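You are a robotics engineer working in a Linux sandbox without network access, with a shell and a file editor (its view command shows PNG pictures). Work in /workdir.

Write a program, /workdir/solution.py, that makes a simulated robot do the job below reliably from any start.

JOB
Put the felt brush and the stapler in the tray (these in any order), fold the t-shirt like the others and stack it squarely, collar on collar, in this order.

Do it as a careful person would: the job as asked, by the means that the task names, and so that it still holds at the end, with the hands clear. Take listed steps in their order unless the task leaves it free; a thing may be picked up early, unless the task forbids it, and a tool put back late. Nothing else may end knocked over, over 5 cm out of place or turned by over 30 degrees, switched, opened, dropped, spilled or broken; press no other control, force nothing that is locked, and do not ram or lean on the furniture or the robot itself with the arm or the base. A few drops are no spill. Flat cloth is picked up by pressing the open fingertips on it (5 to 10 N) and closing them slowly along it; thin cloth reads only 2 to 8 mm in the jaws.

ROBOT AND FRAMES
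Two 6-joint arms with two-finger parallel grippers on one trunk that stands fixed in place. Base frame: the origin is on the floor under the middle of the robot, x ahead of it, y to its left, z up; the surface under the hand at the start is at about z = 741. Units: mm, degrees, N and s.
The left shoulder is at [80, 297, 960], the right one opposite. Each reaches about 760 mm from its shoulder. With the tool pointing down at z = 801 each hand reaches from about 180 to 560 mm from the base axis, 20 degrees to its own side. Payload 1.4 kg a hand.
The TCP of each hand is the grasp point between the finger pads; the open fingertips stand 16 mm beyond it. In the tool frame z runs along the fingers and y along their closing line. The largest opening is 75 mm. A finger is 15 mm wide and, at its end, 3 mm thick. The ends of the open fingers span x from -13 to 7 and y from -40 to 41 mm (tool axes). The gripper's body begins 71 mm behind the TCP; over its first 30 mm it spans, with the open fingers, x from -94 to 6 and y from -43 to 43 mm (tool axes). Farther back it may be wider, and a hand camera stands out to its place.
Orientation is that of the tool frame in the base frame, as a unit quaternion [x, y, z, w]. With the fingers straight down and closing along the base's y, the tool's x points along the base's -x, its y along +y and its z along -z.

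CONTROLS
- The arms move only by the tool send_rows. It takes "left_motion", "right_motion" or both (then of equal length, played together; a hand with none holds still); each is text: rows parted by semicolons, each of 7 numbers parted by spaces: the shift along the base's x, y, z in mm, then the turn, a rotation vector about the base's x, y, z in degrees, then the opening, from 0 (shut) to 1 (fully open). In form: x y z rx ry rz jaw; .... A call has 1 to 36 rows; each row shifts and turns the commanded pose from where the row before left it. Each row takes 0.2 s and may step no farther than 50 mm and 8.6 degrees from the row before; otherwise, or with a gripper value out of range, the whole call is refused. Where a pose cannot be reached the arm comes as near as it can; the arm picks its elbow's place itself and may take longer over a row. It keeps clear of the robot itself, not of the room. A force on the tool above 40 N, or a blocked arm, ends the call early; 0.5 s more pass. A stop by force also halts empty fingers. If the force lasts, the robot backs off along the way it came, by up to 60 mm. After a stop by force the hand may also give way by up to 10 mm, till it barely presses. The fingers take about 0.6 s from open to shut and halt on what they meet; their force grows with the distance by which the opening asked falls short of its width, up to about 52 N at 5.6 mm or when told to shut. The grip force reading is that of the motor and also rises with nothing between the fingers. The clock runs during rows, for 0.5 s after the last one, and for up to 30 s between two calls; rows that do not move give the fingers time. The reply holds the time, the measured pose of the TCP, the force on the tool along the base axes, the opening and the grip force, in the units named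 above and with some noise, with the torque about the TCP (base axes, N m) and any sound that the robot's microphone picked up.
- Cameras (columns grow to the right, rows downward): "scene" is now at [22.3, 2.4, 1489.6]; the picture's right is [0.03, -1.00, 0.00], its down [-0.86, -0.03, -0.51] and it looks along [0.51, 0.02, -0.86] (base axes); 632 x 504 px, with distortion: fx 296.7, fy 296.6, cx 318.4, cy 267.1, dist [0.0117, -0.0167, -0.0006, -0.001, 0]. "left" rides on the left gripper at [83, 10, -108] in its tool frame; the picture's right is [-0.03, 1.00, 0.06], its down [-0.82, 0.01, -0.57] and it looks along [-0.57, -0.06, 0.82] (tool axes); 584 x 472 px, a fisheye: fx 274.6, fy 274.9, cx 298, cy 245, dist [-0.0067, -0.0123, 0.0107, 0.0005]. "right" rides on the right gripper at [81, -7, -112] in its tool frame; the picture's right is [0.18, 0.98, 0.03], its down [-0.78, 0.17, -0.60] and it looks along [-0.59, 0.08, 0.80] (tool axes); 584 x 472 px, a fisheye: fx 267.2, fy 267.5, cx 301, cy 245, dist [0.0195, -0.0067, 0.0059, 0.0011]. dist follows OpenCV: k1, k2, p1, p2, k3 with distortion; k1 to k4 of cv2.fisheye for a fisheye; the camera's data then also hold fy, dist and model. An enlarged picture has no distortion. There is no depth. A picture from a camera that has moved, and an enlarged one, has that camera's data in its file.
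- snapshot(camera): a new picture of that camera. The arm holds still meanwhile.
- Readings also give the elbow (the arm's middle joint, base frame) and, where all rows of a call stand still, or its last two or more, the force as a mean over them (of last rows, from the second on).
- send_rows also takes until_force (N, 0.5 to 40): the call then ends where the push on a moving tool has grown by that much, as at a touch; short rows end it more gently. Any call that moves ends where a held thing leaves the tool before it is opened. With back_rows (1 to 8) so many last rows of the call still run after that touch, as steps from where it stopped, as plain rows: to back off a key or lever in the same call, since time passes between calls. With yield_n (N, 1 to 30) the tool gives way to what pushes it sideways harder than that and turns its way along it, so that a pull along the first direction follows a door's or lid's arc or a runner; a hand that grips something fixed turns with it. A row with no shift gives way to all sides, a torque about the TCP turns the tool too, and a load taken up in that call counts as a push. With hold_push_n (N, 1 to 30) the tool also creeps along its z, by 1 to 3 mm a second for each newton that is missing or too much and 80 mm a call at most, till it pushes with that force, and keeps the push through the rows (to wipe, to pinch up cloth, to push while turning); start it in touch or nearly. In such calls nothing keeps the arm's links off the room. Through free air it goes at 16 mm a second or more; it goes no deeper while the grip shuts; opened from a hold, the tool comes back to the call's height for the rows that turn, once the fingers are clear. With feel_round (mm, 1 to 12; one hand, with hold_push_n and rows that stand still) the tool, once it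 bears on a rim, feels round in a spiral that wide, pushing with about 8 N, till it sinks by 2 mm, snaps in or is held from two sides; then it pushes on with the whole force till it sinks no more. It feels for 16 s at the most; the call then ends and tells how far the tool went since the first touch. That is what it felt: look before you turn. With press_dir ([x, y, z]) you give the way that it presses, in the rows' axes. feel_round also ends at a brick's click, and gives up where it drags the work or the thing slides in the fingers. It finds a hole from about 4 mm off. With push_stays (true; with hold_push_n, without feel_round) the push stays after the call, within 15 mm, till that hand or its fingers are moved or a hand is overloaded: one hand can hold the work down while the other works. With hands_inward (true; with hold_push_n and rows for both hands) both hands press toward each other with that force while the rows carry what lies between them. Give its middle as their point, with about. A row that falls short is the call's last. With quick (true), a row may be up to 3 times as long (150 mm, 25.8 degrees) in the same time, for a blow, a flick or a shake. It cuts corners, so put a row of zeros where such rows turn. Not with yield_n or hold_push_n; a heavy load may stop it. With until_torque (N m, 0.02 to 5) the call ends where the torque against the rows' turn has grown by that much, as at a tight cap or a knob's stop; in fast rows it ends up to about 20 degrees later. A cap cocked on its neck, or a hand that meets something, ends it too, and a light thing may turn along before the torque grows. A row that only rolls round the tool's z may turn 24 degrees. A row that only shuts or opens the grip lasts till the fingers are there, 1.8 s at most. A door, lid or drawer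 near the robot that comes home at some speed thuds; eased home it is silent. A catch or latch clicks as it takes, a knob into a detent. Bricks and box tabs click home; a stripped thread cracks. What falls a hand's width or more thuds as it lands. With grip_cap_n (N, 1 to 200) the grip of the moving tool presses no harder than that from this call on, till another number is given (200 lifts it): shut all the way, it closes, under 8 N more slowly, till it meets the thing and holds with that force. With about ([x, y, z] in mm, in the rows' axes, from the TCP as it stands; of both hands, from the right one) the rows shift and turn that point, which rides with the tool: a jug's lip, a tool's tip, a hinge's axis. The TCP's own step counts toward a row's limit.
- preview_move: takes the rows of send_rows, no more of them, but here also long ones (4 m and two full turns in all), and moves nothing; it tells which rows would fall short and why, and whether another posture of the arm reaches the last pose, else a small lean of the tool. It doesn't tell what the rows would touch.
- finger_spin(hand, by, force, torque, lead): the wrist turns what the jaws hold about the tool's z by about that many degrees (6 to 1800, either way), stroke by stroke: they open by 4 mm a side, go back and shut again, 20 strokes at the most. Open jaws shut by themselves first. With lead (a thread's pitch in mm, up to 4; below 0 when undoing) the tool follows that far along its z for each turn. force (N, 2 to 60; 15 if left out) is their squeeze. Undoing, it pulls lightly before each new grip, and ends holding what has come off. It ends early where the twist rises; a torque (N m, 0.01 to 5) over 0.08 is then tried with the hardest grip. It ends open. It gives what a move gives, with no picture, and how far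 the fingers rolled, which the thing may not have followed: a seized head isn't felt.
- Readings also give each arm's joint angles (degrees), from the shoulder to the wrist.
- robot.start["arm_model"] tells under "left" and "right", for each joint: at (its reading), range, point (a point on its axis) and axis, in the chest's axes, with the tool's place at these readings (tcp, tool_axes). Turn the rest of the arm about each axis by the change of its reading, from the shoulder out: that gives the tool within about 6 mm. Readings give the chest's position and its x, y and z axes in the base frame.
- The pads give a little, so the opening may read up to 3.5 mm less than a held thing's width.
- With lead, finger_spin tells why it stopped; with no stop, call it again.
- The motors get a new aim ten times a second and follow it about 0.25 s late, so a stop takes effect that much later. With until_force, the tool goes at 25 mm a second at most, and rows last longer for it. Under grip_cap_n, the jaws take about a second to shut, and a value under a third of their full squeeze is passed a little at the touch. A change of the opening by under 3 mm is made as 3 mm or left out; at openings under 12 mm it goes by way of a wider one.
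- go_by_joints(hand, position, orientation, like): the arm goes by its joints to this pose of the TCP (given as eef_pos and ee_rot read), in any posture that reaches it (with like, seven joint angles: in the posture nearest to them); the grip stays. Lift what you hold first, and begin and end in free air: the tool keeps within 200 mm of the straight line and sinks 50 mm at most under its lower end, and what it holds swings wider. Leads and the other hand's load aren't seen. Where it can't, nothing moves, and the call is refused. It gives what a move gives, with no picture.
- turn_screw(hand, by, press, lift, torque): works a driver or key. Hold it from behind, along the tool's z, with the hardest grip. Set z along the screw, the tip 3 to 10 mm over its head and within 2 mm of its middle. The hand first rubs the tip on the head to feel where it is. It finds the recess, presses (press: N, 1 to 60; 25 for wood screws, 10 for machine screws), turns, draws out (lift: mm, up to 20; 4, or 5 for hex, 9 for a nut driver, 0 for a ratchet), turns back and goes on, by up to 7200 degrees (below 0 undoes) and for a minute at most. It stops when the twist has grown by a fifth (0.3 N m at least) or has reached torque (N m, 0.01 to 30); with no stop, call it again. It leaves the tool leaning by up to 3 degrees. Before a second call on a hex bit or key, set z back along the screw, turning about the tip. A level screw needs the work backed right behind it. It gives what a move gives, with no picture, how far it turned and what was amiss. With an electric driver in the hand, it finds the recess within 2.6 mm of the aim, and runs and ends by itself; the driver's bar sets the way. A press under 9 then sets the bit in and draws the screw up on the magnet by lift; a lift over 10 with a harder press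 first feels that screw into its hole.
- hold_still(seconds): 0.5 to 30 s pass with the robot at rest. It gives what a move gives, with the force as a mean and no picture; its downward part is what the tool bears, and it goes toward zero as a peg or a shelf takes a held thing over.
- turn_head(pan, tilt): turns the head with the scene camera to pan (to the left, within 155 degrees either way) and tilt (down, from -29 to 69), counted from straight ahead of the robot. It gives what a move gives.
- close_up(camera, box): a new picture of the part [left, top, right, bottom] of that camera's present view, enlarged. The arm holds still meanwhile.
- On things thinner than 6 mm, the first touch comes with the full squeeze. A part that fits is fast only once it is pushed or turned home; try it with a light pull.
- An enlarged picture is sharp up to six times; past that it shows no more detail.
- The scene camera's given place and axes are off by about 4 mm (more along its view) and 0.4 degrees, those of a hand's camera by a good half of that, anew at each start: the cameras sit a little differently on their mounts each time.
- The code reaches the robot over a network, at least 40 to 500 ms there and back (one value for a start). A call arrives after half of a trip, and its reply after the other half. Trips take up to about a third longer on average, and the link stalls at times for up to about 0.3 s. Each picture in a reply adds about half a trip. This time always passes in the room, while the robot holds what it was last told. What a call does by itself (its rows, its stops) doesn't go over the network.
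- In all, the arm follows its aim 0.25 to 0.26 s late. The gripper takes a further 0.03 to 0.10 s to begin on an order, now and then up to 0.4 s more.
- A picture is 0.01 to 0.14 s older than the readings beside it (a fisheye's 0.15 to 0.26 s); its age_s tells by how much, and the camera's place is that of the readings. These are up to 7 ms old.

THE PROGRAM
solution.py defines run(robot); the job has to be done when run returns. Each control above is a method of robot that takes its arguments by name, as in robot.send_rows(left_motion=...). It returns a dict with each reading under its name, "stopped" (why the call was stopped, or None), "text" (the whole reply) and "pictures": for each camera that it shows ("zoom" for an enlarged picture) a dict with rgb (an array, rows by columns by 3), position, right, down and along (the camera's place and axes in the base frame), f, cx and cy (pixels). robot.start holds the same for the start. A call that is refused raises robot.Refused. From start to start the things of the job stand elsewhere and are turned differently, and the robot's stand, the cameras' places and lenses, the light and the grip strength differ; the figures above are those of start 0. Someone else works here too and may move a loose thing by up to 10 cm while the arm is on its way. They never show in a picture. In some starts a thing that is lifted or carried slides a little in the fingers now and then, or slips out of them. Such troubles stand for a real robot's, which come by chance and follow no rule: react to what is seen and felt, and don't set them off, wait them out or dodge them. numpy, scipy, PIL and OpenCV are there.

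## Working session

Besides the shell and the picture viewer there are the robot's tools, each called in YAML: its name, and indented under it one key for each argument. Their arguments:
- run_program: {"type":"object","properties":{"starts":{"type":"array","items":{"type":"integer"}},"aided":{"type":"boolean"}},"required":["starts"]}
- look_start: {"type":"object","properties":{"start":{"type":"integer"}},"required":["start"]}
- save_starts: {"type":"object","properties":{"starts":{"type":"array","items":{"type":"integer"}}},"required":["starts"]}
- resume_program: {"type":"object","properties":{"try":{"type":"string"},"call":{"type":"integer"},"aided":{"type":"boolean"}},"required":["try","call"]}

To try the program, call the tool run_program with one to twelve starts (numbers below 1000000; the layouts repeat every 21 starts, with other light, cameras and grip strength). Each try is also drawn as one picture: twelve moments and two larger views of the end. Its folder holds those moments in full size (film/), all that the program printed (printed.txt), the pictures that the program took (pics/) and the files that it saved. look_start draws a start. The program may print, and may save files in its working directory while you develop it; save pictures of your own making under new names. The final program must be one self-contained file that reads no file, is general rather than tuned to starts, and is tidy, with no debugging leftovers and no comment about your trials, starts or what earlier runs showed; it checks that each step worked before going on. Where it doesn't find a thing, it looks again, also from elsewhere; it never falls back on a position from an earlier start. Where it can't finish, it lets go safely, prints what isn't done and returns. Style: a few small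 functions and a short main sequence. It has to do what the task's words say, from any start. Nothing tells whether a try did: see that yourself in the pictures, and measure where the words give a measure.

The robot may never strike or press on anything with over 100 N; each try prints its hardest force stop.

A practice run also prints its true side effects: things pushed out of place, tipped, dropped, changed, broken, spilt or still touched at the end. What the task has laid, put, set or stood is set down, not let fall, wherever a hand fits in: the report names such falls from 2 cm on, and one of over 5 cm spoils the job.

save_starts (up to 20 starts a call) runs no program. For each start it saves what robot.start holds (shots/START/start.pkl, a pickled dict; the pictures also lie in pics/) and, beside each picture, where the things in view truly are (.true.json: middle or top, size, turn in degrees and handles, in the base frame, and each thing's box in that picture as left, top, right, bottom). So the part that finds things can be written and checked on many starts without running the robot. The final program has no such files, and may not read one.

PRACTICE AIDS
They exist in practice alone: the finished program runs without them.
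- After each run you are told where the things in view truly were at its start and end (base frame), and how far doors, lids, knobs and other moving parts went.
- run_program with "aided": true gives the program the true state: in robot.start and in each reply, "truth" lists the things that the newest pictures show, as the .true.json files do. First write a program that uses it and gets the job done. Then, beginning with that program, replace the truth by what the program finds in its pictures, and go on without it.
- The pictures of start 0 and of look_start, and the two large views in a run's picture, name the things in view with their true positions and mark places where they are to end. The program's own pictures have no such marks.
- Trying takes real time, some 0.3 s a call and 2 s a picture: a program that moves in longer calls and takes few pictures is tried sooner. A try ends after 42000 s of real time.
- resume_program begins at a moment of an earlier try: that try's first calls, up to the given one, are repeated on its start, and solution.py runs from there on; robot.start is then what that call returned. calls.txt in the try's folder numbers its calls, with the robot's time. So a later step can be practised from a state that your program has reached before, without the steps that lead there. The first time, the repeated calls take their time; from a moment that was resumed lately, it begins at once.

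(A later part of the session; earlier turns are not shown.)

run_program:
  starts: [105,107,108,110,112,113,115,119,120,122,123,125]
  aided: true

```text
start 105: the program ran to its end; ended at 301 s after 124 calls; force stops 1, the hardest at 40 N; side effects: none; picture: runs/014_start105/film.png
truly, at the start (base frame, mm): felt brush middle [469.0, -278.0, 758.0], turned 26.0 degrees; tray top [276.0, -249.0, 746.0], turned 84.0 degrees; stapler middle [596.0, 554.0, 756.0], turned -151.0 degrees; t-shirt middle [444.0, 127.0, 744.0], its own corners (two of the hem, then the upper outer ends) [[192.0, 322.0, 743.0], [333.0, 53.0, 763.0], [549.0, -156.0, 743.0], [585.0, 391.0, 743.0]], the middle of its top edge [663.0, 110.0, 743.0], 98% lying open; folded t-shirt middle [331.0, 526.0, 772.0], turned -85.0 degrees; folded t-shirt middle [343.0, 537.0, 751.0], turned -88.0 degrees; tray middle [276.0, -249.0, 756.0], turned -96.0 degrees; stapler arm middle [595.0, 553.0, 780.0], turned to -0.0 degrees (shut 0.0, open 9.0)
truly, at the end (base frame, mm): felt brush middle [287.0, -269.0, 764.0], turned -7.0 degrees; tray top [276.0, -249.0, 746.0], turned 84.0 degrees; stapler middle [283.0, -218.0, 762.0], turned 174.0 degrees; t-shirt middle [279.0, 494.0, 797.0], its own corners (two of the hem, then the upper outer ends) [[231.0, 477.0, 797.0], [269.0, 573.0, 784.0], [343.0, 553.0, 783.0], [346.0, 469.0, 788.0]], the middle of its top edge [422.0, 513.0, 784.0], 27% lying open; folded t-shirt middle [324.0, 517.0, 772.0], turned -86.0 degrees; folded t-shirt middle [335.0, 520.0, 751.0], turned -88.0 degrees; tray middle [276.0, -249.0, 756.0], turned -96.0 degrees; stapler arm middle [281.0, -218.0, 786.0], turned to -0.0 degrees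 (shut 0.0, open 9.0)
truly, parts that move: stapler arm turns from 0 (shut) to 9 (open) degrees: -0 at the start, -0 to -0 on the way, -0 at the end

start 107: the program ran to its end; ended at 301 s after 123 calls; force stops 0; side effects: none; picture: runs/014_start107/film.png
truly, at the start (base frame, mm): felt brush middle [531.0, -294.0, 765.0], turned 9.0 degrees; tray top [347.0, -273.0, 753.0], turned 87.0 degrees; stapler middle [674.0, 476.0, 764.0], turned 3.0 degrees; t-shirt middle [471.0, 135.0, 751.0], its own corners (two of the hem, then the upper outer ends) [[213.0, 314.0, 750.0], [214.0, -48.0, 750.0], [516.0, -34.0, 767.0], [600.0, 406.0, 750.0]], the middle of its top edge [694.0, 130.0, 750.0], 99% lying open; folded t-shirt middle [333.0, 468.0, 779.0], turned -82.0 degrees; folded t-shirt middle [344.0, 479.0, 759.0], turned -84.0 degrees; tray middle [347.0, -273.0, 763.0], turned -93.0 degrees
truly, at the end (base frame, mm): felt brush middle [357.0, -295.0, 771.0], turned 1.0 degrees; tray top [347.0, -273.0, 753.0], turned 87.0 degrees; stapler middle [346.0, -241.0, 769.0], turned -1.0 degrees; t-shirt middle [339.0, 455.0, 805.0], its own corners (two of the hem, then the upper outer ends) [[440.0, 472.0, 791.0], [470.0, 405.0, 774.0], [380.0, 482.0, 791.0], [372.0, 418.0, 810.0]], the middle of its top edge [452.0, 469.0, 797.0], 27% lying open; folded t-shirt middle [339.0, 459.0, 779.0], turned -86.0 degrees; folded t-shirt middle [353.0, 458.0, 759.0], turned -86.0 degrees; tray middle [347.0, -273.0, 763.0], turned -93.0 degrees; stapler arm middle [347.0, -241.0, 795.0], turned to -0.0 degrees (shut 0.0, open 9.0)
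truly, parts that move: stapler arm turns from 0 (shut) to 9 (open) degrees: -0 at the start, -0 to -0 on the way, -0 at the end

start 108: the program ran to its end; ended at 137 s after 59 calls; force stops 0; side effects: none; picture: runs/014_start108/film.png
truly, at the start (base frame, mm): felt brush middle [545.0, -384.0, 766.0], turned 74.0 degrees; tray top [282.0, -345.0, 753.0], turned 72.0 degrees; stapler middle [709.0, 410.0, 763.0], turned -69.0 degrees; t-shirt middle [456.0, 47.0, 750.0], its own corners (two of the hem, then the upper outer ends) [[217.0, 256.0, 750.0], [179.0, -107.0, 751.0], [553.0, -240.0, 751.0], [612.0, 306.0, 751.0]], the middle of its top edge [679.0, 23.0, 750.0], 100% lying open; folded t-shirt middle [426.0, 479.0, 779.0], turned -97.0 degrees; folded t-shirt middle [435.0, 480.0, 758.0], turned -100.0 degrees; tray middle [282.0, -345.0, 761.0], turned -108.0 degrees
truly, at the end (base frame, mm): felt brush middle [285.0, -376.0, 771.0], turned 164.0 degrees; tray top [282.0, -345.0, 753.0], turned 72.0 degrees; stapler middle [743.0, 430.0, 766.0], turned -64.0 degrees; t-shirt middle [456.0, 47.0, 750.0], its own corners (two of the hem, then the upper outer ends) [[217.0, 256.0, 750.0], [179.0, -107.0, 751.0], [553.0, -240.0, 751.0], [612.0, 306.0, 751.0]], the middle of its top edge [679.0, 23.0, 750.0], 100% lying open; tray middle [282.0, -345.0, 761.0], turned -108.0 degrees; folded t-shirt middle [426.0, 479.0, 779.0], turned -97.0 degrees; folded t-shirt middle [435.0, 480.0, 758.0], turned -100.0 degrees
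truly, parts that move: stapler arm turns from 0 (shut) to 9 (open) degrees: -0 at the start, -0 to -0 on the way, -0 at the end
EXC <run_path>.Stuck: the stapler is out of reach

start 110: the program ran to its end; ended at 289 s after 123 calls; force stops 0; side effects: none; picture: runs/014_start110/film.png
truly, at the start (base frame, mm): felt brush middle [533.0, -296.0, 756.0], turned -78.0 degrees; tray top [371.0, -302.0, 745.0], turned 96.0 degrees; stapler middle [663.0, 438.0, 756.0], turned -123.0 degrees; t-shirt middle [480.0, 81.0, 742.0], its own corners (two of the hem, then the upper outer ends) [[220.0, 258.0, 741.0], [225.0, -106.0, 741.0], [552.0, -114.0, 757.0], [606.0, 353.0, 741.0]], the middle of its top edge [704.0, 79.0, 741.0], 100% lying open; folded t-shirt middle [370.0, 466.0, 770.0], turned -79.0 degrees; folded t-shirt middle [381.0, 479.0, 750.0], turned -82.0 degrees; tray middle [371.0, -302.0, 754.0], turned -84.0 degrees; stapler arm middle [662.0, 437.0, 783.0], turned to -0.0 degrees (shut 0.0, open 9.0)
truly, at the end (base frame, mm): felt brush middle [386.0, -323.0, 761.0], turned -176.0 degrees; tray top [371.0, -302.0, 745.0], turned 96.0 degrees; stapler middle [356.0, -272.0, 762.0], turned -174.0 degrees; t-shirt middle [347.0, 466.0, 793.0], its own corners (two of the hem, then the upper outer ends) [[432.0, 493.0, 782.0], [482.0, 429.0, 772.0], [393.0, 507.0, 782.0], [370.0, 440.0, 798.0]], the middle of its top edge [462.0, 490.0, 786.0], 27% lying open; folded t-shirt middle [348.0, 472.0, 770.0], turned -79.0 degrees; folded t-shirt middle [360.0, 475.0, 750.0], turned -80.0 degrees; stapler arm middle [355.0, -272.0, 788.0], turned to -0.0 degrees (shut 0.0, open 9.0); tray middle [371.0, -302.0,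 754.0], turned -84.0 degrees
truly, parts that move: stapler arm turns from 0 (shut) to 9 (open) degrees: -0 at the start, -0 to -0 on the way, -0 at the end

start 112: the program ran to its end; ended at 315 s after 137 calls; force stops 0; side effects: none; picture: runs/014_start112/film.png
truly, at the start (base frame, mm): felt brush middle [557.0, -233.0, 762.0], turned -146.0 degrees; tray top [318.0, -298.0, 751.0], turned 96.0 degrees; stapler middle [529.0, 527.0, 763.0], turned -107.0 degrees; t-shirt middle [445.0, 109.0, 750.0], its own corners (two of the hem, then the upper outer ends) [[176.0, 267.0, 748.0], [202.0, -98.0, 748.0], [622.0, -94.0, 747.0], [558.0, 382.0, 748.0]], the middle of its top edge [652.0, 122.0, 771.0], 96% lying open; folded t-shirt middle [327.0, 517.0, 777.0], turned -78.0 degrees; folded t-shirt middle [338.0, 530.0, 756.0], turned -80.0 degrees; tray middle [318.0, -298.0, 761.0], turned -84.0 degrees; stapler arm middle [529.0, 525.0, 790.0], turned to -0.0 degrees (shut 0.0, open 9.0)
truly, at the end (base frame, mm): felt brush middle [314.0, -335.0, 767.0], turned -173.0 degrees; tray top [318.0, -298.0, 751.0], turned 96.0 degrees; stapler middle [351.0, -262.0, 781.0], turned -172.0 degrees; t-shirt middle [294.0, 506.0, 805.0], its own corners (two of the hem, then the upper outer ends) [[410.0, 544.0, 791.0], [420.0, 517.0, 789.0], [305.0, 529.0, 788.0], [307.0, 488.0, 824.0]], the middle of its top edge [388.0, 533.0, 804.0], 25% lying open; folded t-shirt middle [314.0, 509.0, 777.0], turned -79.0 degrees; folded t-shirt middle [324.0, 512.0, 756.0], turned -80.0 degrees; tray middle [318.0, -298.0, 761.0], turned -84.0 degrees; stapler arm middle [345.0, -263.0, 807.0], turned to -0.0 degrees (shut 0.0, open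 9.0)
truly, parts that move: stapler arm turns from 0 (shut) to 9 (open) degrees: -0 at the start, -0 to -0 on the way, -0 at the end

start 113: the program ran to its end; ended at 381 s after 151 calls; force stops 0; side effects: none; picture: runs/014_start113/film.png
truly, at the start (base frame, mm): felt brush middle [531.0, -222.0, 750.0], turned 85.0 degrees; tray top [312.0, -240.0, 737.0], turned 85.0 degrees; stapler middle [680.0, 580.0, 748.0], turned -128.0 degrees; t-shirt middle [465.0, 131.0, 735.0], its own corners (two of the hem, then the upper outer ends) [[222.0, 334.0, 734.0], [193.0, -29.0, 735.0], [574.0, -146.0, 734.0], [568.0, 283.0, 761.0]], the middle of its top edge [686.0, 119.0, 734.0], 100% lying open; folded t-shirt middle [355.0, 572.0, 763.0], turned -95.0 degrees; folded t-shirt middle [364.0, 572.0, 742.0], turned -98.0 degrees; tray middle [312.0, -240.0, 746.0], turned -95.0 degrees; stapler arm middle [679.0, 579.0, 774.0], turned to -0.0 degrees (shut 0.0, open 9.0)
truly, at the end (base frame, mm): felt brush middle [324.0, -264.0, 755.0], turned -1.0 degrees; tray top [312.0, -241.0, 737.0], turned 85.0 degrees; stapler middle [301.0, -205.0, 753.0], turned 174.0 degrees; t-shirt middle [361.0, 568.0, 786.0], its own corners (two of the hem, then the upper outer ends) [[454.0, 568.0, 775.0], [485.0, 501.0, 768.0], [373.0, 605.0, 774.0], [413.0, 555.0, 778.0]], the middle of its top edge [473.0, 558.0, 784.0], 27% lying open; folded t-shirt middle [370.0, 579.0, 763.0], turned -89.0 degrees; folded t-shirt middle [383.0, 576.0, 742.0], turned -91.0 degrees; tray middle [312.0, -241.0, 746.0], turned -95.0 degrees; stapler arm middle [300.0, -205.0, 779.0], turned to -0.0 degrees (shut 0.0, open 9.0)
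truly, parts that move: stapler arm turns from 0 (shut) to 9 (open) degrees: -0 at the start, -0 to -0 on the way, -0 at the end

start 115: the program ran to its end; ended at 340 s after 137 calls; force stops 0; side effects: none; picture: runs/014_start115/film.png
truly, at the start (base frame, mm): felt brush middle [543.0, -346.0, 757.0], turned 172.0 degrees; tray top [339.0, -413.0, 745.0], turned 88.0 degrees; stapler middle [739.0, 298.0, 756.0], turned -154.0 degrees; t-shirt middle [489.0, -9.0, 742.0], its own corners (two of the hem, then the upper outer ends) [[236.0, 182.0, 741.0], [223.0, -182.0, 743.0], [606.0, -288.0, 742.0], [625.0, 261.0, 742.0]], the middle of its top edge [713.0, -17.0, 741.0], 100% lying open; tray middle [339.0, -413.0, 755.0], turned -92.0 degrees; folded t-shirt middle [414.0, 384.0, 771.0], turned -87.0 degrees; folded t-shirt middle [427.0, 391.0, 750.0], turned -90.0 degrees
truly, at the end (base frame, mm): felt brush middle [346.0, -445.0, 762.0], turned -179.0 degrees; tray top [339.0, -413.0, 745.0], turned 88.0 degrees; stapler middle [333.0, -391.0, 761.0], turned -179.0 degrees; t-shirt middle [431.0, 390.0, 795.0], its own corners (two of the hem, then the upper outer ends) [[512.0, 416.0, 783.0], [531.0, 372.0, 783.0], [479.0, 421.0, 783.0], [468.0, 373.0, 801.0]], the middle of its top edge [558.0, 406.0, 780.0], 30% lying open; stapler arm middle [332.0, -391.0, 787.0], turned to -0.0 degrees (shut 0.0, open 9.0); tray middle [339.0, -413.0, 755.0], turned -92.0 degrees; folded t-shirt middle [435.0, 391.0, 771.0], turned -83.0 degrees; folded t-shirt middle [435.0, 391.0, 750.0], turned -83.0 degrees
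truly, parts that move: stapler arm turns from 0 (shut) to 9 (open) degrees: -0 at the start, -0 to -0 on the way, -0 at the end

start 119: the program ran to its end; ended at 281 s after 121 calls; force stops 1, the hardest at 40 N; side effects: none; picture: runs/014_start119/film.png
truly, at the start (base frame, mm): felt brush middle [513.0, -377.0, 754.0], turned -51.0 degrees; tray top [288.0, -357.0, 742.0], turned 76.0 degrees; stapler middle [782.0, 330.0, 754.0], turned -162.0 degrees; t-shirt middle [487.0, 31.0, 739.0], its own corners (two of the hem, then the upper outer ends) [[249.0, 241.0, 739.0], [208.0, -121.0, 740.0], [582.0, -256.0, 740.0], [644.0, 290.0, 740.0]], the middle of its top edge [709.0, 6.0, 739.0], 100% lying open; tray middle [288.0, -357.0, 751.0], turned -104.0 degrees
truly, at the end (base frame, mm): felt brush middle [288.0, -389.0, 759.0], turned -14.0 degrees; tray top [288.0, -357.0, 742.0], turned 76.0 degrees; stapler middle [288.0, -332.0, 759.0], turned 168.0 degrees; t-shirt middle [445.0, 443.0, 789.0], its own corners (two of the hem, then the upper outer ends) [[547.0, 461.0, 780.0], [572.0, 407.0, 780.0], [471.0, 492.0, 779.0], [467.0, 402.0, 787.0]], the middle of its top edge [567.0, 458.0, 789.0], 28% lying open; stapler arm middle [287.0, -331.0, 785.0], turned to -0.0 degrees (shut 0.0, open 9.0); tray middle [288.0, -357.0, 751.0], turned -104.0 degrees; folded t-shirt middle [457.0, 441.0, 768.0], turned -82.0 degrees; folded t-shirt middle [466.0, 446.0, 747.0], turned -82.0 degrees
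truly, parts that move: stapler arm turns from 0 (shut) to 9 (open) degrees: -0 at the start, -0 to -0 on the way, -0 at the end

start 120: the program ran to its end; ended at 437 s after 160 calls; force stops 1, the hardest at 40 N; side effects: none; picture: runs/014_start120/film.png
truly, at the start (base frame, mm): felt brush middle [532.0, -402.0, 755.0], turned 22.0 degrees; tray top [265.0, -404.0, 743.0], turned 88.0 degrees; stapler middle [616.0, 319.0, 754.0], turned -177.0 degrees; t-shirt middle [457.0, -16.0, 742.0], its own corners (two of the hem, then the upper outer ends) [[405.0, 54.0, 757.0], [171.0, -158.0, 742.0], [545.0, -299.0, 741.0], [609.0, 246.0, 741.0]], the middle of its top edge [674.0, -38.0, 740.0], 95% lying open; folded t-shirt middle [352.0, 367.0, 769.0], turned -98.0 degrees; folded t-shirt middle [362.0, 368.0, 749.0], turned -100.0 degrees; tray middle [265.0, -404.0, 752.0], turned -92.0 degrees; stapler arm middle [614.0, 319.0, 779.0], turned to -0.0 degrees (shut 0.0, open 9.0)
truly, at the end (base frame, mm): felt brush middle [266.0, -420.0, 760.0], turned 1.0 degrees; tray top [265.0, -404.0, 743.0], turned 88.0 degrees; stapler middle [257.0, -371.0, 759.0], turned 177.0 degrees; t-shirt middle [338.0, 367.0, 793.0], its own corners (two of the hem, then the upper outer ends) [[440.0, 380.0, 781.0], [434.0, 362.0, 781.0], [376.0, 399.0, 781.0], [373.0, 316.0, 801.0]], the middle of its top edge [462.0, 366.0, 782.0], 28% lying open; stapler arm middle [256.0, -371.0, 784.0], turned to -0.0 degrees (shut 0.0, open 9.0); tray middle [265.0, -404.0, 752.0], turned -92.0 degrees; folded t-shirt middle [354.0, 365.0, 769.0], turned -90.0 degrees; folded t-shirt middle [369.0, 364.0, 749.0], turned -91.0 degrees
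truly, parts that move: stapler arm turns from 0 (shut) to 9 (open) degrees: -0 at the start, -0 to -0 on the way, -0 at the end

start 122: the program ran to its end; ended at 225 s after 99 calls; force stops 0; side effects: shop pile was pushed out of place; shop tee is still touched; picture: runs/014_start122/film.png
truly, at the start (base frame, mm): felt brush middle [496.0, -263.0, 751.0], turned -75.0 degrees; tray top [321.0, -313.0, 740.0], turned 102.0 degrees; stapler middle [639.0, 417.0, 750.0], turned 172.0 degrees; t-shirt middle [427.0, 102.0, 738.0], its own corners (two of the hem, then the upper outer ends) [[294.0, 167.0, 750.0], [178.0, -96.0, 737.0], [571.0, -161.0, 738.0], [531.0, 386.0, 737.0]], the middle of its top edge [648.0, 120.0, 736.0], 100% lying open; folded t-shirt middle [257.0, 479.0, 766.0], turned -92.0 degrees; folded t-shirt middle [267.0, 477.0, 745.0], turned -94.0 degrees; tray middle [321.0, -313.0, 749.0], turned -78.0 degrees; stapler arm middle [638.0, 417.0, 775.0], turned to -0.0 degrees (shut 0.0, open 9.0)
truly, at the end (base frame, mm): felt brush middle [334.0, -337.0, 756.0], turned -164.0 degrees; stapler middle [309.0, -286.0, 755.0], turned -165.0 degrees; t-shirt middle [335.0, 167.0, 808.0], its own corners (two of the hem, then the upper outer ends) [[402.0, 226.0, 788.0], [412.0, 226.0, 778.0], [356.0, 237.0, 777.0], [379.0, 160.0, 802.0]], the middle of its top edge [443.0, 222.0, 795.0], 23% lying open; folded t-shirt middle [338.0, 231.0, 745.0], turned -74.0 degrees; folded t-shirt middle [345.0, 184.0, 766.0], turned -58.0 degrees
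truly, parts that move: stapler arm turns from 0 (shut) to 9 (open) degrees: -0 at the start, -0 to -0 on the way, -0 at the end
EXC <run_path>.Stuck: the shirt could not be carried to its place

start 123: the program ran to its end; ended at 340 s after 139 calls; force stops 0; side effects: shop pile was pushed out of place; picture: runs/014_start123/film.png
truly, at the start (base frame, mm): felt brush middle [574.0, -305.0, 760.0], turned 167.0 degrees; tray top [340.0, -326.0, 750.0], turned 85.0 degrees; stapler middle [681.0, 455.0, 760.0], turned -112.0 degrees; t-shirt middle [501.0, 53.0, 748.0], its own corners (two of the hem, then the upper outer ends) [[367.0, 83.0, 762.0], [222.0, -97.0, 747.0], [598.0, -228.0, 747.0], [651.0, 318.0, 747.0]], the middle of its top edge [722.0, 36.0, 746.0], 97% lying open; folded t-shirt middle [494.0, 483.0, 776.0], turned -105.0 degrees; tray middle [340.0, -326.0, 759.0], turned -95.0 degrees; folded t-shirt middle [503.0, 477.0, 755.0], turned -107.0 degrees; stapler arm middle [680.0, 453.0, 785.0], turned to -0.0 degrees (shut 0.0, open 9.0)
truly, at the end (base frame, mm): felt brush middle [355.0, -343.0, 766.0], turned 175.0 degrees; tray top [340.0, -326.0, 750.0], turned 85.0 degrees; stapler middle [340.0, -287.0, 766.0], turned 175.0 degrees; t-shirt middle [537.0, 344.0, 798.0], its own corners (two of the hem, then the upper outer ends) [[594.0, 438.0, 791.0], [665.0, 376.0, 787.0], [552.0, 412.0, 794.0], [577.0, 316.0, 796.0]], the middle of its top edge [625.0, 413.0, 793.0], 27% lying open; tray middle [340.0, -326.0, 759.0], turned -95.0 degrees; stapler arm middle [338.0, -287.0, 790.0], turned to -0.0 degrees (shut 0.0, open 9.0)
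truly, parts that move: stapler arm turns from 0 (shut) to 9 (open) degrees: -0 at the start, -0 to -0 on the way, -0 at the end

start 125: the program ran to its end; ended at 213 s after 101 calls; force stops 0; side effects: shop pile was pushed out of place; shop tee is still touched; picture: runs/014_start125/film.png
truly, at the start (base frame, mm): felt brush middle [577.0, -383.0, 759.0], turned 130.0 degrees; tray top [294.0, -423.0, 747.0], turned 85.0 degrees; stapler middle [532.0, 402.0, 758.0], turned -103.0 degrees; t-shirt middle [444.0, -33.0, 744.0], its own corners (two of the hem, then the upper outer ends) [[185.0, 150.0, 744.0], [246.0, -142.0, 757.0], [569.0, -308.0, 744.0], [573.0, 240.0, 744.0]], the middle of its top edge [668.0, -35.0, 744.0], 100% lying open; folded t-shirt middle [313.0, 334.0, 773.0], turned -83.0 degrees; folded t-shirt middle [325.0, 345.0, 752.0], turned -86.0 degrees; stapler arm middle [531.0, 401.0, 783.0], turned to -0.0 degrees (shut 0.0, open 9.0); tray middle [294.0, -423.0, 756.0], turned -95.0 degrees
truly, at the end (base frame, mm): felt brush middle [305.0, -452.0, 764.0], turned 179.0 degrees; stapler middle [294.0, -401.0, 763.0], turned 176.0 degrees; t-shirt middle [319.0, 146.0, 864.0], its own corners (two of the hem, then the upper outer ends) [[433.0, 159.0, 884.0], [443.0, 169.0, 789.0], [360.0, 266.0, 792.0], [344.0, 170.0, 811.0]], the middle of its top edge [434.0, 130.0, 889.0], 16% lying open; folded t-shirt middle [329.0, 225.0, 773.0], turned -87.0 degrees; folded t-shirt middle [341.0, 231.0, 752.0], turned -90.0 degrees
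truly, parts that move: stapler arm turns from 0 (shut) to 9 (open) degrees: -0 at the start, -0 to -0 on the way, -0 at the end
EXC <run_path>.Stuck: the shirt could not be carried to its place
```

```bash
cd /workdir && ls && wc -l src/*.py && cat src/1_arms.py
```

```text
__pycache__
build.sh
dev
pics
runs
shots
solution.py
src
start0
tmp
  235 src/1_arms.py
  273 src/2_see.py
   80 src/3_things.py
   88 src/4_pile.py
  124 src/5_shirt.py
  800 total
"""Put the brush and the stapler in the tray, fold the t-shirt and stack it on its pile.

The shirt lies face up, so every fold goes underneath: it is lifted along the fold line and laid
down again. The last fold takes both hands and is made on the pile, which is therefore slid into
their common reach and afterwards back to its place.
"""
import re
from collections import namedtuple

import cv2
import numpy as np
from scipy import ndimage, optimize
from scipy.spatial.transform import Rotation as Rot


class Stuck(Exception):
    """A step cannot be finished."""


# ---------------------------------------------------------------- geometry
UP = np.array([0.0, 0.0, 1.0])


def wrap(angle, period=360.0):
    return (angle + period / 2) % period - period / 2


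def heading(v):
    return np.degrees(np.arctan2(v[..., 1], v[..., 0]))


def toward(angle):
    return np.stack([np.cos(np.radians(angle)), np.sin(np.radians(angle))], -1)


def norm(v):
    return np.linalg.norm(v, axis=-1)


def columns(*values):
    return np.stack(np.broadcast_arrays(*values), -1).astype(float)


def combinations(*ranges):
    return columns(*np.meshgrid(*ranges, indexing="ij")).reshape(-1, len(ranges))


def at(xy, z):
    return columns(np.asarray(xy)[..., 0], np.asarray(xy)[..., 1], z)


def placed(pose, u, v):
    """The point u ahead and v to the left of a pose (x, y, heading) on the table."""
    return pose[..., :2] + columns(u) * toward(pose[..., 2]) + columns(v) * toward(pose[..., 2] + 90)


def local(pose, points):
    d = points[..., :2] - pose[:2]
    return d @ toward(pose[2]), d @ toward(pose[2] + 90)


class Box(namedtuple("Box", "pose length width top")):
    def corners(self):
        return placed(self.pose, np.array([1, 1, -1, -1]) * self.length / 2, np.array([1, -1, -1, 1]) * self.width / 2)

    def gap(self, points):
        u, v = local(self.pose, points)
        return np.max([abs(u) - self.length / 2, abs(v) - self.width / 2, points[..., 2] - self.top], 0)


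# ---------------------------------------------------------------- arms
SIDE = {"left": 1, "right": -1}
BASE = {hand: np.array([60.0, 300.0 * side]) for hand, side in SIDE.items()}
PLATE = Box(np.array([40.0, 0, 0]), 220, 810, 895)
FULL = 75.0


def tool(yaw, lean=0.0, roll=0.0):
    """Fingers down and closing across the heading yaw; their tips lean that way and roll to its left."""
    return Rot.from_euler("yxz", columns(180.0 - np.asarray(lean), roll, yaw), degrees=True)


def hand_points(tip, rot, points):
    return tip[..., None, :] + (np.asarray(points) - [0, 0, 16]) @ np.swapaxes(rot.as_matrix(), -1, -2)


def hand_gap(tip, rot, opening, boxes):
    """Least room between the boxes and the fingers, the gripper's body or its camera."""
    edges = [(7, 3, 16), (-13, 3, 16), (7, 11, 0), (-29, 11, 0), (7, 19, -16), (-45, 19, -16), (7, 36, -48), (-92, 36, -42)]
    parts = np.array([(x, side * (opening / 2 + y), z, 0) for x, flare, z in edges for y in (0, flare) for side in (1, -1)]
                     + [(7, 0, -55, 0), (83, 0, -108, 24), (-44, 0, -120, 45)])
    points = hand_points(tip, rot, parts[:, :3])
    return np.min([box.gap(points) - parts[:, 3] for box in boxes], (0, -1))


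def joint_margin(hand, tip, rot):
    """Degrees left to the nearest joint limit with the fingertips at this pose; below zero out of reach."""
    x, y, z = np.moveaxis(rot.as_matrix(), -1, 0)
    wrist = tip - 182.4 * z - 44.0 * x - at(BASE[hand], 960)
    out = at(toward(heading(wrist)), 0)
    pitch = np.arctan2((z * out).sum(-1), -z[..., 2])
    normal = columns(np.cos(pitch)) * out + columns(np.sin(pitch)) * UP
    r, h = norm(wrist[..., :2]) - 20.0 - 74.0 * np.sin(pitch), wrist[..., 2] + 74.0 * np.cos(pitch)
    bend = np.arccos(np.clip((r * r + h * h - 264.0 ** 2 - 252.2 ** 2) / (2 * 264.0 * 252.2), -1, 1))
    shoulder = np.arctan2(r, h) - np.arctan2(252.2 * np.sin(bend), 264.0 + 252.2 * np.cos(bend))
    shoulder, elbow, pitch, swing, roll = np.degrees([
        shoulder, bend + 0.24, pitch, np.arcsin(np.cross(out, z)[..., 2].clip(-1, 1)),
        np.arctan2((y * normal).sum(-1), -(x * normal).sum(-1))])
    return np.min([118 - shoulder, 175 - elbow, elbow - 30, 88 - abs(180 - pitch - shoulder - elbow),
                   88 - abs(swing), 118 - abs(roll)], 0)


def clearance(hand, tip, rot, opening):
    """How well the arm takes a pose: the degrees left in its joints or the mm left to the robot's plate."""
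    balls = np.array([(68, 0, -113, 45), (-52, 0, -122, 52)] + [(x, side * (opening / 2 + 19), z, radius) for side in (1, -1)
                                                                for x, z, radius in ((-75, -58, 31), (5, -35, 23))])
    return np.minimum(joint_margin(hand, tip, rot), (PLATE.gap(hand_points(tip, rot, balls[:, :3])) - balls[:, 3]).min(-1))


def reaches(hand, tip, rot):
    return clearance(hand, tip, rot, FULL) > 7


def leaned(hand, tip, rot, opening, margin):
    """The orientation near rot, leaning out or in, with which the fingertips get to their place with that clearance."""
    angles = np.arange(-69, 91, 1.5)
    axis = at(toward(heading(tip[:2] - BASE[hand]) - 90), 0)
    trials = Rot.from_rotvec(np.outer(angles, axis), degrees=True) * rot
    return trials[int(np.argmax(np.minimum(clearance(hand, tip, trials, opening), margin) - 0.1 * abs(angles)))]


def spread(paths, openings, step, margin):
    """Closely spaced poses, equally many for each hand, along their paths of (place, orientation)."""
    poses = {hand: [] for hand in paths}
    for legs in zip(*[zip(path, path[1:]) for path in paths.values()]):
        changes = [(q - p, (s * r.inv()).as_rotvec()) for (p, r), (q, s) in legs]
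        count = int(max(max(norm(shift) / step, norm(turn) / 0.11) for shift, turn in changes)) + 1
        for hand, ((p, r), _), (shift, turn) in zip(paths, legs, changes):
            poses[hand] += [(p + shift * part, leaned(hand, p + shift * part, Rot.from_rotvec(turn * part) * r, openings[hand], margin))
                            for part in np.arange(1, count + 1) / count]
    return poses


def steps_through(tip, rot, poses):
    """The shifts and turns of the TCP that lead from a pose of the fingertips through the others."""
    steps, tcp = [], tip - rot.apply([0, 0, 16])
    for p, r in poses:
        turn = (r * rot.inv()).as_rotvec(degrees=True)
        turn *= 8.5 / max(norm(turn), 8.5)
        rot = Rot.from_rotvec(turn, degrees=True) * rot
        shift = p - rot.apply([0, 0, 16]) - tcp
        shift *= 49.5 / max(norm(shift), 49.5)
        tcp = tcp + shift
        steps.append([*shift, *turn])
    return steps


class Arms:
    """Both arms: their latest readings and their moves. Places are those of the fingertips."""

    def __init__(self, robot):
        self.robot, self.state = robot, dict(robot.start)
        self.opening = {hand: FULL for hand in SIDE}

    def rot(self, hand):
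        return Rot.from_quat(self.state[hand + "_ee_rot"])

    def tip(self, hand):
        return self.state[hand + "_eef_pos"] + self.rot(hand).apply([0, 0, 16])

    def width(self, hand):
        return self.state[hand + "_width"]

    def send(self, steps, **options):
        """Play each hand's steps; gives the number of those left over after a stop or a row that fell short."""
        count = len(next(iter(steps.values())))
        for first in range(0, count, 36):
            rows = {hand + "_motion": ";".join(" ".join("%.3f" % v for v in [*step, self.opening[hand] / FULL])
                                               for step in steps[hand][first:first + 36]) for hand in steps}
            self.state.update(self.robot.send_rows(**rows, **options))
            if self.state["stopped"] or "short by" in self.state["text"]:
                row = re.search(r"row (\d+)", self.state["text"])
                return count - first - (int(row.group(1)) if row else 0)
        return 0

    def move(self, paths, step=30.0, margin=5.0):
        """Pass each hand's (place, orientation) pairs together, starting in free air; tells whether all arrived."""
        poses = spread({hand: [(self.tip(hand), self.rot(hand)), *path] for hand, path in paths.items()}, self.opening, step, margin)
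        for _ in range(6):
            left_over = self.send({hand: steps_through(self.tip(hand), self.rot(hand), poses[hand]) for hand in paths})
            astray = self.state["stopped"] or any(norm(self.tip(hand) - poses[hand][::-1][left_over % len(poses[hand])][0]) > 50 for hand in paths)
            if astray or not left_over:
                return not astray
            poses = {hand: poses[hand][-left_over:] for hand in paths}
        return False

    def shift(self, shifts, count=3):
        """A plain shift, also out of a touch, where the command lies beyond the readings."""
        self.send({hand: [[*np.divide(d, count), 0, 0, 0]] * count for hand, d in shifts.items()})

    def grip(self, hands, opening, count=1, **options):
        self.opening.update({hand: min(opening, FULL) for hand in hands})
        self.send({hand: [[0] * 6] * count for hand in hands}, **options)

    def rest(self, seconds):
        self.state.update(self.robot.hold_still(seconds=seconds))

    def press(self, hands, force):
        """Creep down till the fingertips rest on what is below."""
        for _ in range(8):
            before = {hand: self.tip(hand)[2] for hand in hands}
            self.send({hand: [[0] * 6] * 3 for hand in hands}, hold_push_n=force, press_dir=[0, 0, -1])
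            if all(before[hand] - self.tip(hand)[2] < 2 and self.state[hand + "_force"][2] > 0.6 * force for hand in hands):
                return
        raise Stuck("the fingers found nothing to press on")

    def travel(self, goals, opening):
        """Take empty hands to their (place, orientation), passing high above the table."""
        paths = {}
        for hand, (p, r) in goals.items():
            self.opening[hand] = opening
            middle = (self.tip(hand) + p)[:2] / 2 - BASE[hand]
            paths[hand] = [(at(self.tip(hand), max(self.tip(hand)[2], 880)), self.rot(hand)),
                           (at(BASE[hand] + max(norm(middle), 280) * toward(heading(middle)), 925), tool(heading(middle))),
                           (at(p, max(p[2], 870)), r), (p, r)]
        return self.move(paths, 42)

    def park(self, hands=("right", "left")):
        """Take the hands out of the camera's view."""
        goals = {hand: (np.array([170.0, 560 * SIDE[hand], 945]), tool(60 * SIDE[hand])) for hand in hands}
        for group in [hands] + [[hand] for hand in hands] * 2:
            away = {hand: goals[hand] for hand in group if norm(self.tip(hand) - goals[hand][0]) > 40}
            if away:
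                self.travel(away, 45)
```

```bash
cd /workdir && cat src/2_see.py
```

```text
# ---------------------------------------------------------------- pictures
CELL = 2.0
GRID = columns(*np.meshgrid(np.arange(960, 90, -CELL), np.arange(830, -680, -CELL), indexing="ij"))


def project(cam, points):
    d = points - cam["position"]
    x, y, z = d @ cam["right"], d @ cam["down"], d @ cam["along"]
    k = cam.get("dist")
    if cam.get("model") == "fisheye":
        angle = np.arctan2(np.hypot(x, y), z)
        scale = angle * np.polyval([*k[::-1], 1], angle ** 2) / (np.hypot(x, y) + 1e-9)
    else:
        scale = (1 if k is None else np.polyval([k[4], k[1], k[0], 1], (x * x + y * y) / z ** 2)) / z
    return columns(cam["cx"] + cam["f"] * x * scale, cam["cy"] + cam.get("fy", cam["f"]) * y * scale)


def top_view(cam, z):
    """The picture as seen from straight above on GRID, true for what lies at height z."""
    uv = project(cam, at(GRID, z)).astype(np.float32)
    return cv2.remap(cv2.GaussianBlur(np.float32(cam["rgb"]), (0, 0), 0.7), uv[..., 0], uv[..., 1], cv2.INTER_LINEAR) + 2


def cast(cam, points, z):
    """Where points show in the top view for height z."""
    eye = np.array(cam["position"])
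    return eye[:2] + (points[:, :2] - eye[:2]) * (z - eye[2]) / (points[:, 2:] - eye[2])


def lookup(image, points):
    cells = np.round((GRID[0, 0] - points[..., :2]) / CELL).astype(int).clip(0, np.array(GRID.shape[:2]) - 1)
    return image[cells[..., 0], cells[..., 1]]


def drawn(polygon, convex=True):
    cells = np.round((GRID[0, 0] - polygon)[:, ::-1] / CELL).astype(np.int32)
    return cv2.fillPoly(np.zeros(GRID.shape[:2], np.uint8), [cv2.convexHull(cells) if convex else cells], 1) > 0


def distance(mask):
    return cv2.distanceTransform(np.uint8(~mask), cv2.DIST_L2, 5).clip(0, 1000) * CELL


def grown(mask, mm):
    return distance(mask) <= mm if mm > 0 else distance(~mask) > -mm


def blobs(mask, least, most=np.inf):
    """The connected parts of a mask whose area (mm2) is in this range, largest first."""
    count, labels, stats, _ = cv2.connectedComponentsWithStats(np.uint8(mask))
    return [labels == i for i in sorted(range(1, count), key=lambda i: -stats[i, 4]) if least <= stats[i, 4] * CELL ** 2 <= most]


def table_colour(view):
    middle = view[(abs(GRID - [480, 100]) < [290, 480]).all(-1) & (view.sum(-1) > 20)]
    return np.median(middle[middle[:, 2] >= np.percentile(middle[:, 2], 75)], 0)


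def cloth_mask(view, table):
    """Where the blue-green cloth is, with its print filled in."""
    soft = cv2.GaussianBlur(view, (0, 0), 1.0) / table
    teal, light = np.log((0.7 * soft[..., 1] + 0.3 * soft[..., 2]) / soft[..., 0]), (view / table).mean(-1)
    level = max(np.percentile(teal[light > 0.08], 98), 0.3)
    core = grown(grown((teal > 0.55 * level) & (light > 0.05) & (light < 0.75), -4), 4)
    mask = core | (grown(core, 5) & (light < 0.65) & (teal > 0.3 * level))
    return ndimage.binary_fill_holes(grown(grown(mask, 3), -3))


def warm_mask(view, table, least):
    """Where something brown or red is."""
    soft = cv2.GaussianBlur(view, (0, 0), 0.8) / table + 0.04
    return grown(grown(np.log(soft[..., 0] / soft[..., 1:].min(-1)) > least, -4), 4)


def block(u, v, z, bevel=0.0):
    """The corners of a block that spans these ranges, with its upright edges cut off."""
    inward = np.array([bevel, -bevel])
    return np.vstack([combinations(u + inward, v, z), combinations(u, v + inward, z)])


def fit_solid(cam, z, parts, angles, give):
    """Misfit, pose and stretch (length, width) of a solid on the table, from its convex parts' (mask, points)."""
    ways = toward(np.arange(0, 360, 10)).T
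    seen = [(GRID[mask] @ ways).max(0) for mask, _ in parts]

    def misfit(x):
        shown = [cast(cam, at(placed(x, p[:, 0] * x[3], p[:, 1] * x[4]), z + p[:, 2]), z) for _, p in parts]
        clear = [(PLATE.gap(at(cast(cam, at(s, z), PLATE.top), 0)) > 6)[(s @ ways).argmax(0)] for s in shown]
        excess = [(s @ ways).max(0) - reach for s, reach in zip(shown, seen)]
        return np.hstack([np.where(c, e, np.minimum(e, 0)) for c, e in zip(clear, excess)] + [(x[3:] - 1) / give])

    fits = [optimize.least_squares(misfit, [*GRID[parts[0][0]].mean(0), angle, 1, 1], loss="soft_l1", f_scale=2.0,
                                   x_scale=[1, 1, 1, 0.01, 0.01], max_nfev=30) for angle in angles]
    best = min(fits, key=lambda fit: fit.cost)
    return best.cost, best.x[:3], best.x[3:]


def long_axis(mask):
    return heading(np.linalg.eigh(np.cov(GRID[mask].T))[1][:, 1])


# ---------------------------------------------------------------- the things
TRAY = block([-108, 108], [-72, 72], [0, 28], 2)
BRUSH = block([-60, 60], [-19, 19], [16, 33], 4)
STAPLER_BASE = block([-75, 75], [-19, 19], [0, 7], 7)
STAPLER_ARM = block([-62, 75], [-16, 16], [31, 46], 6) @ [[1, 0, 0.12], [0, 1, 0], [0, 0, 1]]
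PACKET = (244.0, 215.0)
PILE_TOP = 42.0
PILE = np.vstack([block([-120, 120], [-107, 107], [27, 36], 14), block([-110, 130], [-102, 112], [6, 15], 14)])
STACK = np.vstack([PILE, block([-120, 120], [-107, 107], [46, 60], 14)])
SHIRT = np.array([(0, 182), (292, 184), (277, 219), (386, 275), (452, 167), (500, 58), (484, 0)], float)
SHIRT = np.vstack([SHIRT, SHIRT[-2::-1] * [1, -1]])
PRINT = (338.5, 81.0, 134.0)


def find_tray(cam, z, table):
    warm = ndimage.binary_fill_holes(warm_mask(top_view(cam, z), table, 0.16))
    for core in blobs(grown(warm, -42), 3000, 20000):
        if (abs(GRID[core].mean(0) - [420, -50]) < [260, 520]).all():
            outline = cv2.boxPoints(cv2.minAreaRect(np.float32(GRID[grown(core, 45)])))
            _, pose, size = fit_solid(cam, z, [(warm & drawn(outline), TRAY)], [long_axis(core)], 0.03)
            return Box(at(pose, wrap(pose[2], 180)), 216 * size[0], 144 * size[1], z + 30)
    return None


def loose_things(cam, z, table, tray):
    """Masks of the small brown or red things outside the tray, the reddest last."""
    view = top_view(cam, z)
    in_tray = drawn(cast(cam, np.vstack([at(tray.corners(), z), at(tray.corners(), z + 45)]), z))
    beyond = warm_mask(view, table, 0.14) & ~in_tray
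    found = [mask for mask in blobs(warm_mask(view, table, 0.35) & ~grown(in_tray, 2), 2200, 12000)
             if (abs(GRID[mask].mean(0) - [550, 80]) < [380, 650]).all() and beyond[grown(mask, 22) & ~grown(mask, 12)].mean() < 0.45]
    return sorted(found, key=lambda mask: np.median(view[mask][:, 0] / view[mask][:, 1]) * mask.sum() ** 0.5)


def coloured_part(view, table, rough):
    colour = np.median(view[grown(rough, -4)], 0) / table + 0.04
    parts = blobs(warm_mask(view, table, 0.55 * np.log(colour[0] / colour[1:].min())) & grown(rough, 8), 1500)
    return parts[0] if parts else rough


def fit_brush(cam, z, table, rough):
    mask = coloured_part(top_view(cam, z), table, rough)
    _, pose, size = fit_solid(cam, z, [(mask, BRUSH)], [long_axis(mask)], 0.03)
    return Box(pose, 120 * size[0], 39, z + 35)


def fit_stapler(cam, z, table, rough):
    """The stapler, standing or lying on either side."""
    view = top_view(cam, z)
    arm = coloured_part(view, table, rough)
    black = grown(grown(((view / table).max(-1) < 0.36) & ~cloth_mask(view, table), -2), 2)
    whole = arm | (black & grown(arm, 50))
    fits = []
    for tilt in (0, 1, -1):
        turn, lift = Rot.from_euler("x", 90 * tilt, degrees=True), [0, 26 * tilt, 19 * abs(tilt)]
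        parts = [(arm, turn.apply(STAPLER_ARM) + lift), (whole, turn.apply(np.vstack([STAPLER_ARM, STAPLER_BASE])) + lift)]
        cost, pose, size = fit_solid(cam, z, parts, long_axis(arm) + np.array([0, 180]), 0.02)
        fits.append((cost * (2 if tilt else 1), Box(pose, 150 * size[0], 54 if tilt else 38, z + (38 if tilt else 54))))
    return min(fits, key=lambda fit: fit[0])[1]


def find_shirt(cam, z, table):
    """Pose of the middle of the hem of the spread shirt; turned-over parts do not disturb the fit."""
    masks = blobs(cloth_mask(top_view(cam, z + 4), table), 120000)
    if not masks or not grown(masks[0], -125).any():
        return None
    off = np.minimum(distance(masks[0]) + distance(~masks[0]), 12)
    u, v = np.vstack([np.linspace(a, b, int(norm(b - a) / 12), endpoint=False) for a, b in zip(SHIRT, np.roll(SHIRT, 1, 0))]).T
    middle = at(GRID[grown(masks[0], -125)].mean(0), 0)
    for span in (np.array([70, 50, 24]), np.array([6, 6, 2.4])):
        trials = middle + span * combinations(*[np.linspace(-1, 1, 21)] * 3)
        misfit = lookup(off, placed(trials[:, None], u - 250, v)).mean(1)
        middle = trials[misfit.argmin()]
    return at(placed(middle, -250, 0), middle[2]) if misfit.min() < 8 else None


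def find_pile(cam, z, table, shirt, angle, solid=PILE):
    """Pose of the pile's top shirt; shirt masks the loose one, and angle is the pile's rough heading."""
    masks = blobs(grown(grown(cloth_mask(top_view(cam, z), table) & ~shirt, -10), 10), 35000)
    return fit_solid(cam, z, [(masks[0], solid)], angle + np.array([-20, 20]), 0.002)[1] if masks else None


def find_print(cam, z, table, rough):
    """Pose of the middle of the print on the shirt's chest."""
    view = top_view(cam, z)
    near = grown(cloth_mask(view, table), -14) & (norm(GRID - rough[:2]) < 140)
    red = cv2.GaussianBlur(view[..., 0], (0, 0), 0.7)[near]
    if len(red) < 3000:
        return None
    middle, size, angle = cv2.minAreaRect(np.float32(GRID[near][red >= np.percentile(red, [50, 99.3]).mean()]))
    return at(middle, rough[2] + wrap(angle - rough[2], 90)) if norm(np.sort(size) - PRINT[1:]) < 25 else None


def find_fingertips(cam, z, table, tip, rot):
    """Where the shut fingertips that stand on the bare table are in the picture."""
    way = toward(heading(tip[:2] - cast(cam, (tip - rot.apply([0, 0, 40]))[None], z)[0]))
    dark = blobs(((top_view(cam, z) / table).mean(-1) < 0.55) & (norm(GRID - tip[:2]) < 36), 150)
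    if not dark:
        return None
    points = GRID[dark[0]]
    return project(cam, at(points[points @ way > (points @ way).max() - 5].mean(0), z))


def corrected(cam, error):
    axes = np.array([cam["right"], cam["down"], cam["along"]])
    right, down, along = Rot.from_rotvec(error[3:], degrees=True).as_matrix() @ axes
    return dict(cam, position=cam["position"] + error[:3] @ axes, right=right, down=down, along=along)


class Scene:
    """The scene camera. A view is a picture together with the table's height and colour."""

    def __init__(self, robot):
        self.robot, self.z, self.error, self.head = robot, 741.0, np.zeros(6), None

    def look(self, head=(0, 62)):
        if head != self.head:
            self.head = head
            self.robot.turn_head(pan=head[0], tilt=head[1])
        self.cam = corrected(self.robot.snapshot(camera="scene")["pictures"]["scene"], self.error)
        self.table = table_colour(top_view(self.cam, self.z))
        return self.cam, self.z, self.table

    def close_up(self, middle, radius):
        uv = project(self.cam, at(middle[:2] + radius * toward(np.arange(0, 360, 45)), self.z + 20))
        uv = uv.clip(0, np.array(self.cam["rgb"].shape[1::-1]) - 1)
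        reply = self.robot.close_up(camera="scene", box=[int(v) for v in (*uv.min(0), *uv.max(0))])
        return corrected(reply["pictures"]["zoom"], self.error), self.z, self.table

    def find(self, name, finder):
        for head in ((0, 62), (12, 56), (-12, 66)):
            found = finder(self.look(head))
            if found is not None:
                return found
        raise Stuck("cannot make out " + name)

    def boxes(self, *things):
        return [Box(np.zeros(3), 4000, 4000, self.z), *things]


def find_layout(view):
    tray, hem = find_tray(*view), find_shirt(*view)
    pile = None if hem is None else find_pile(*view, grown(drawn(placed(hem, *SHIRT.T), convex=False), 10), 0)
    return None if tray is None or pile is None else (tray, hem, Box(pile, *PACKET, view[1] + PILE_TOP + 3))


def touch_table(arms, scene):
    """Feel the table's height, and correct the camera's data by where it sees the fingertips."""
    tray, hem, pile = scene.find("the tray, the shirt and its pile", find_layout)
    bare = distance((top_view(scene.cam, scene.z) / scene.table).min(-1) < 0.68)
    bare *= (GRID[..., 0] > 290) & (GRID[..., 1] > tray.pose[1]) & (GRID[..., 1] < pile.pose[1])
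    heights, sightings = [], []
    for hand, side in SIDE.items():
        room = bare * (norm(GRID - BASE[hand]) < 460) * (side * local(hem, GRID)[1] > 0)
        spot = GRID[np.unravel_index(room.argmax(), room.shape)]
        arms.travel({hand: (at(spot, scene.z + 18), tool(0, 0, -22 * side))}, 0)
        arms.press([hand], 3)
        tip, view = arms.tip(hand), scene.close_up(spot, 110)
        heights.append(tip[2] - 1.5)
        pixel = find_fingertips(view[0], heights[-1], view[2], tip, arms.rot(hand))
        if pixel is not None:
            sightings.append((view[0], tip, pixel))
        arms.shift({hand: 70 * UP})
        arms.park([hand])

    def misfit(error):
        return np.hstack([(project(corrected(cam, error), tip) - pixel) * norm(tip - cam["position"]) / cam["f"] / 3.0
                          for cam, tip, pixel in sightings] + [error / [4, 4, 6, 0.4, 0.4, 0.4]])

    scene.z, scene.error = np.mean(heights), optimize.least_squares(misfit, scene.error).x
```

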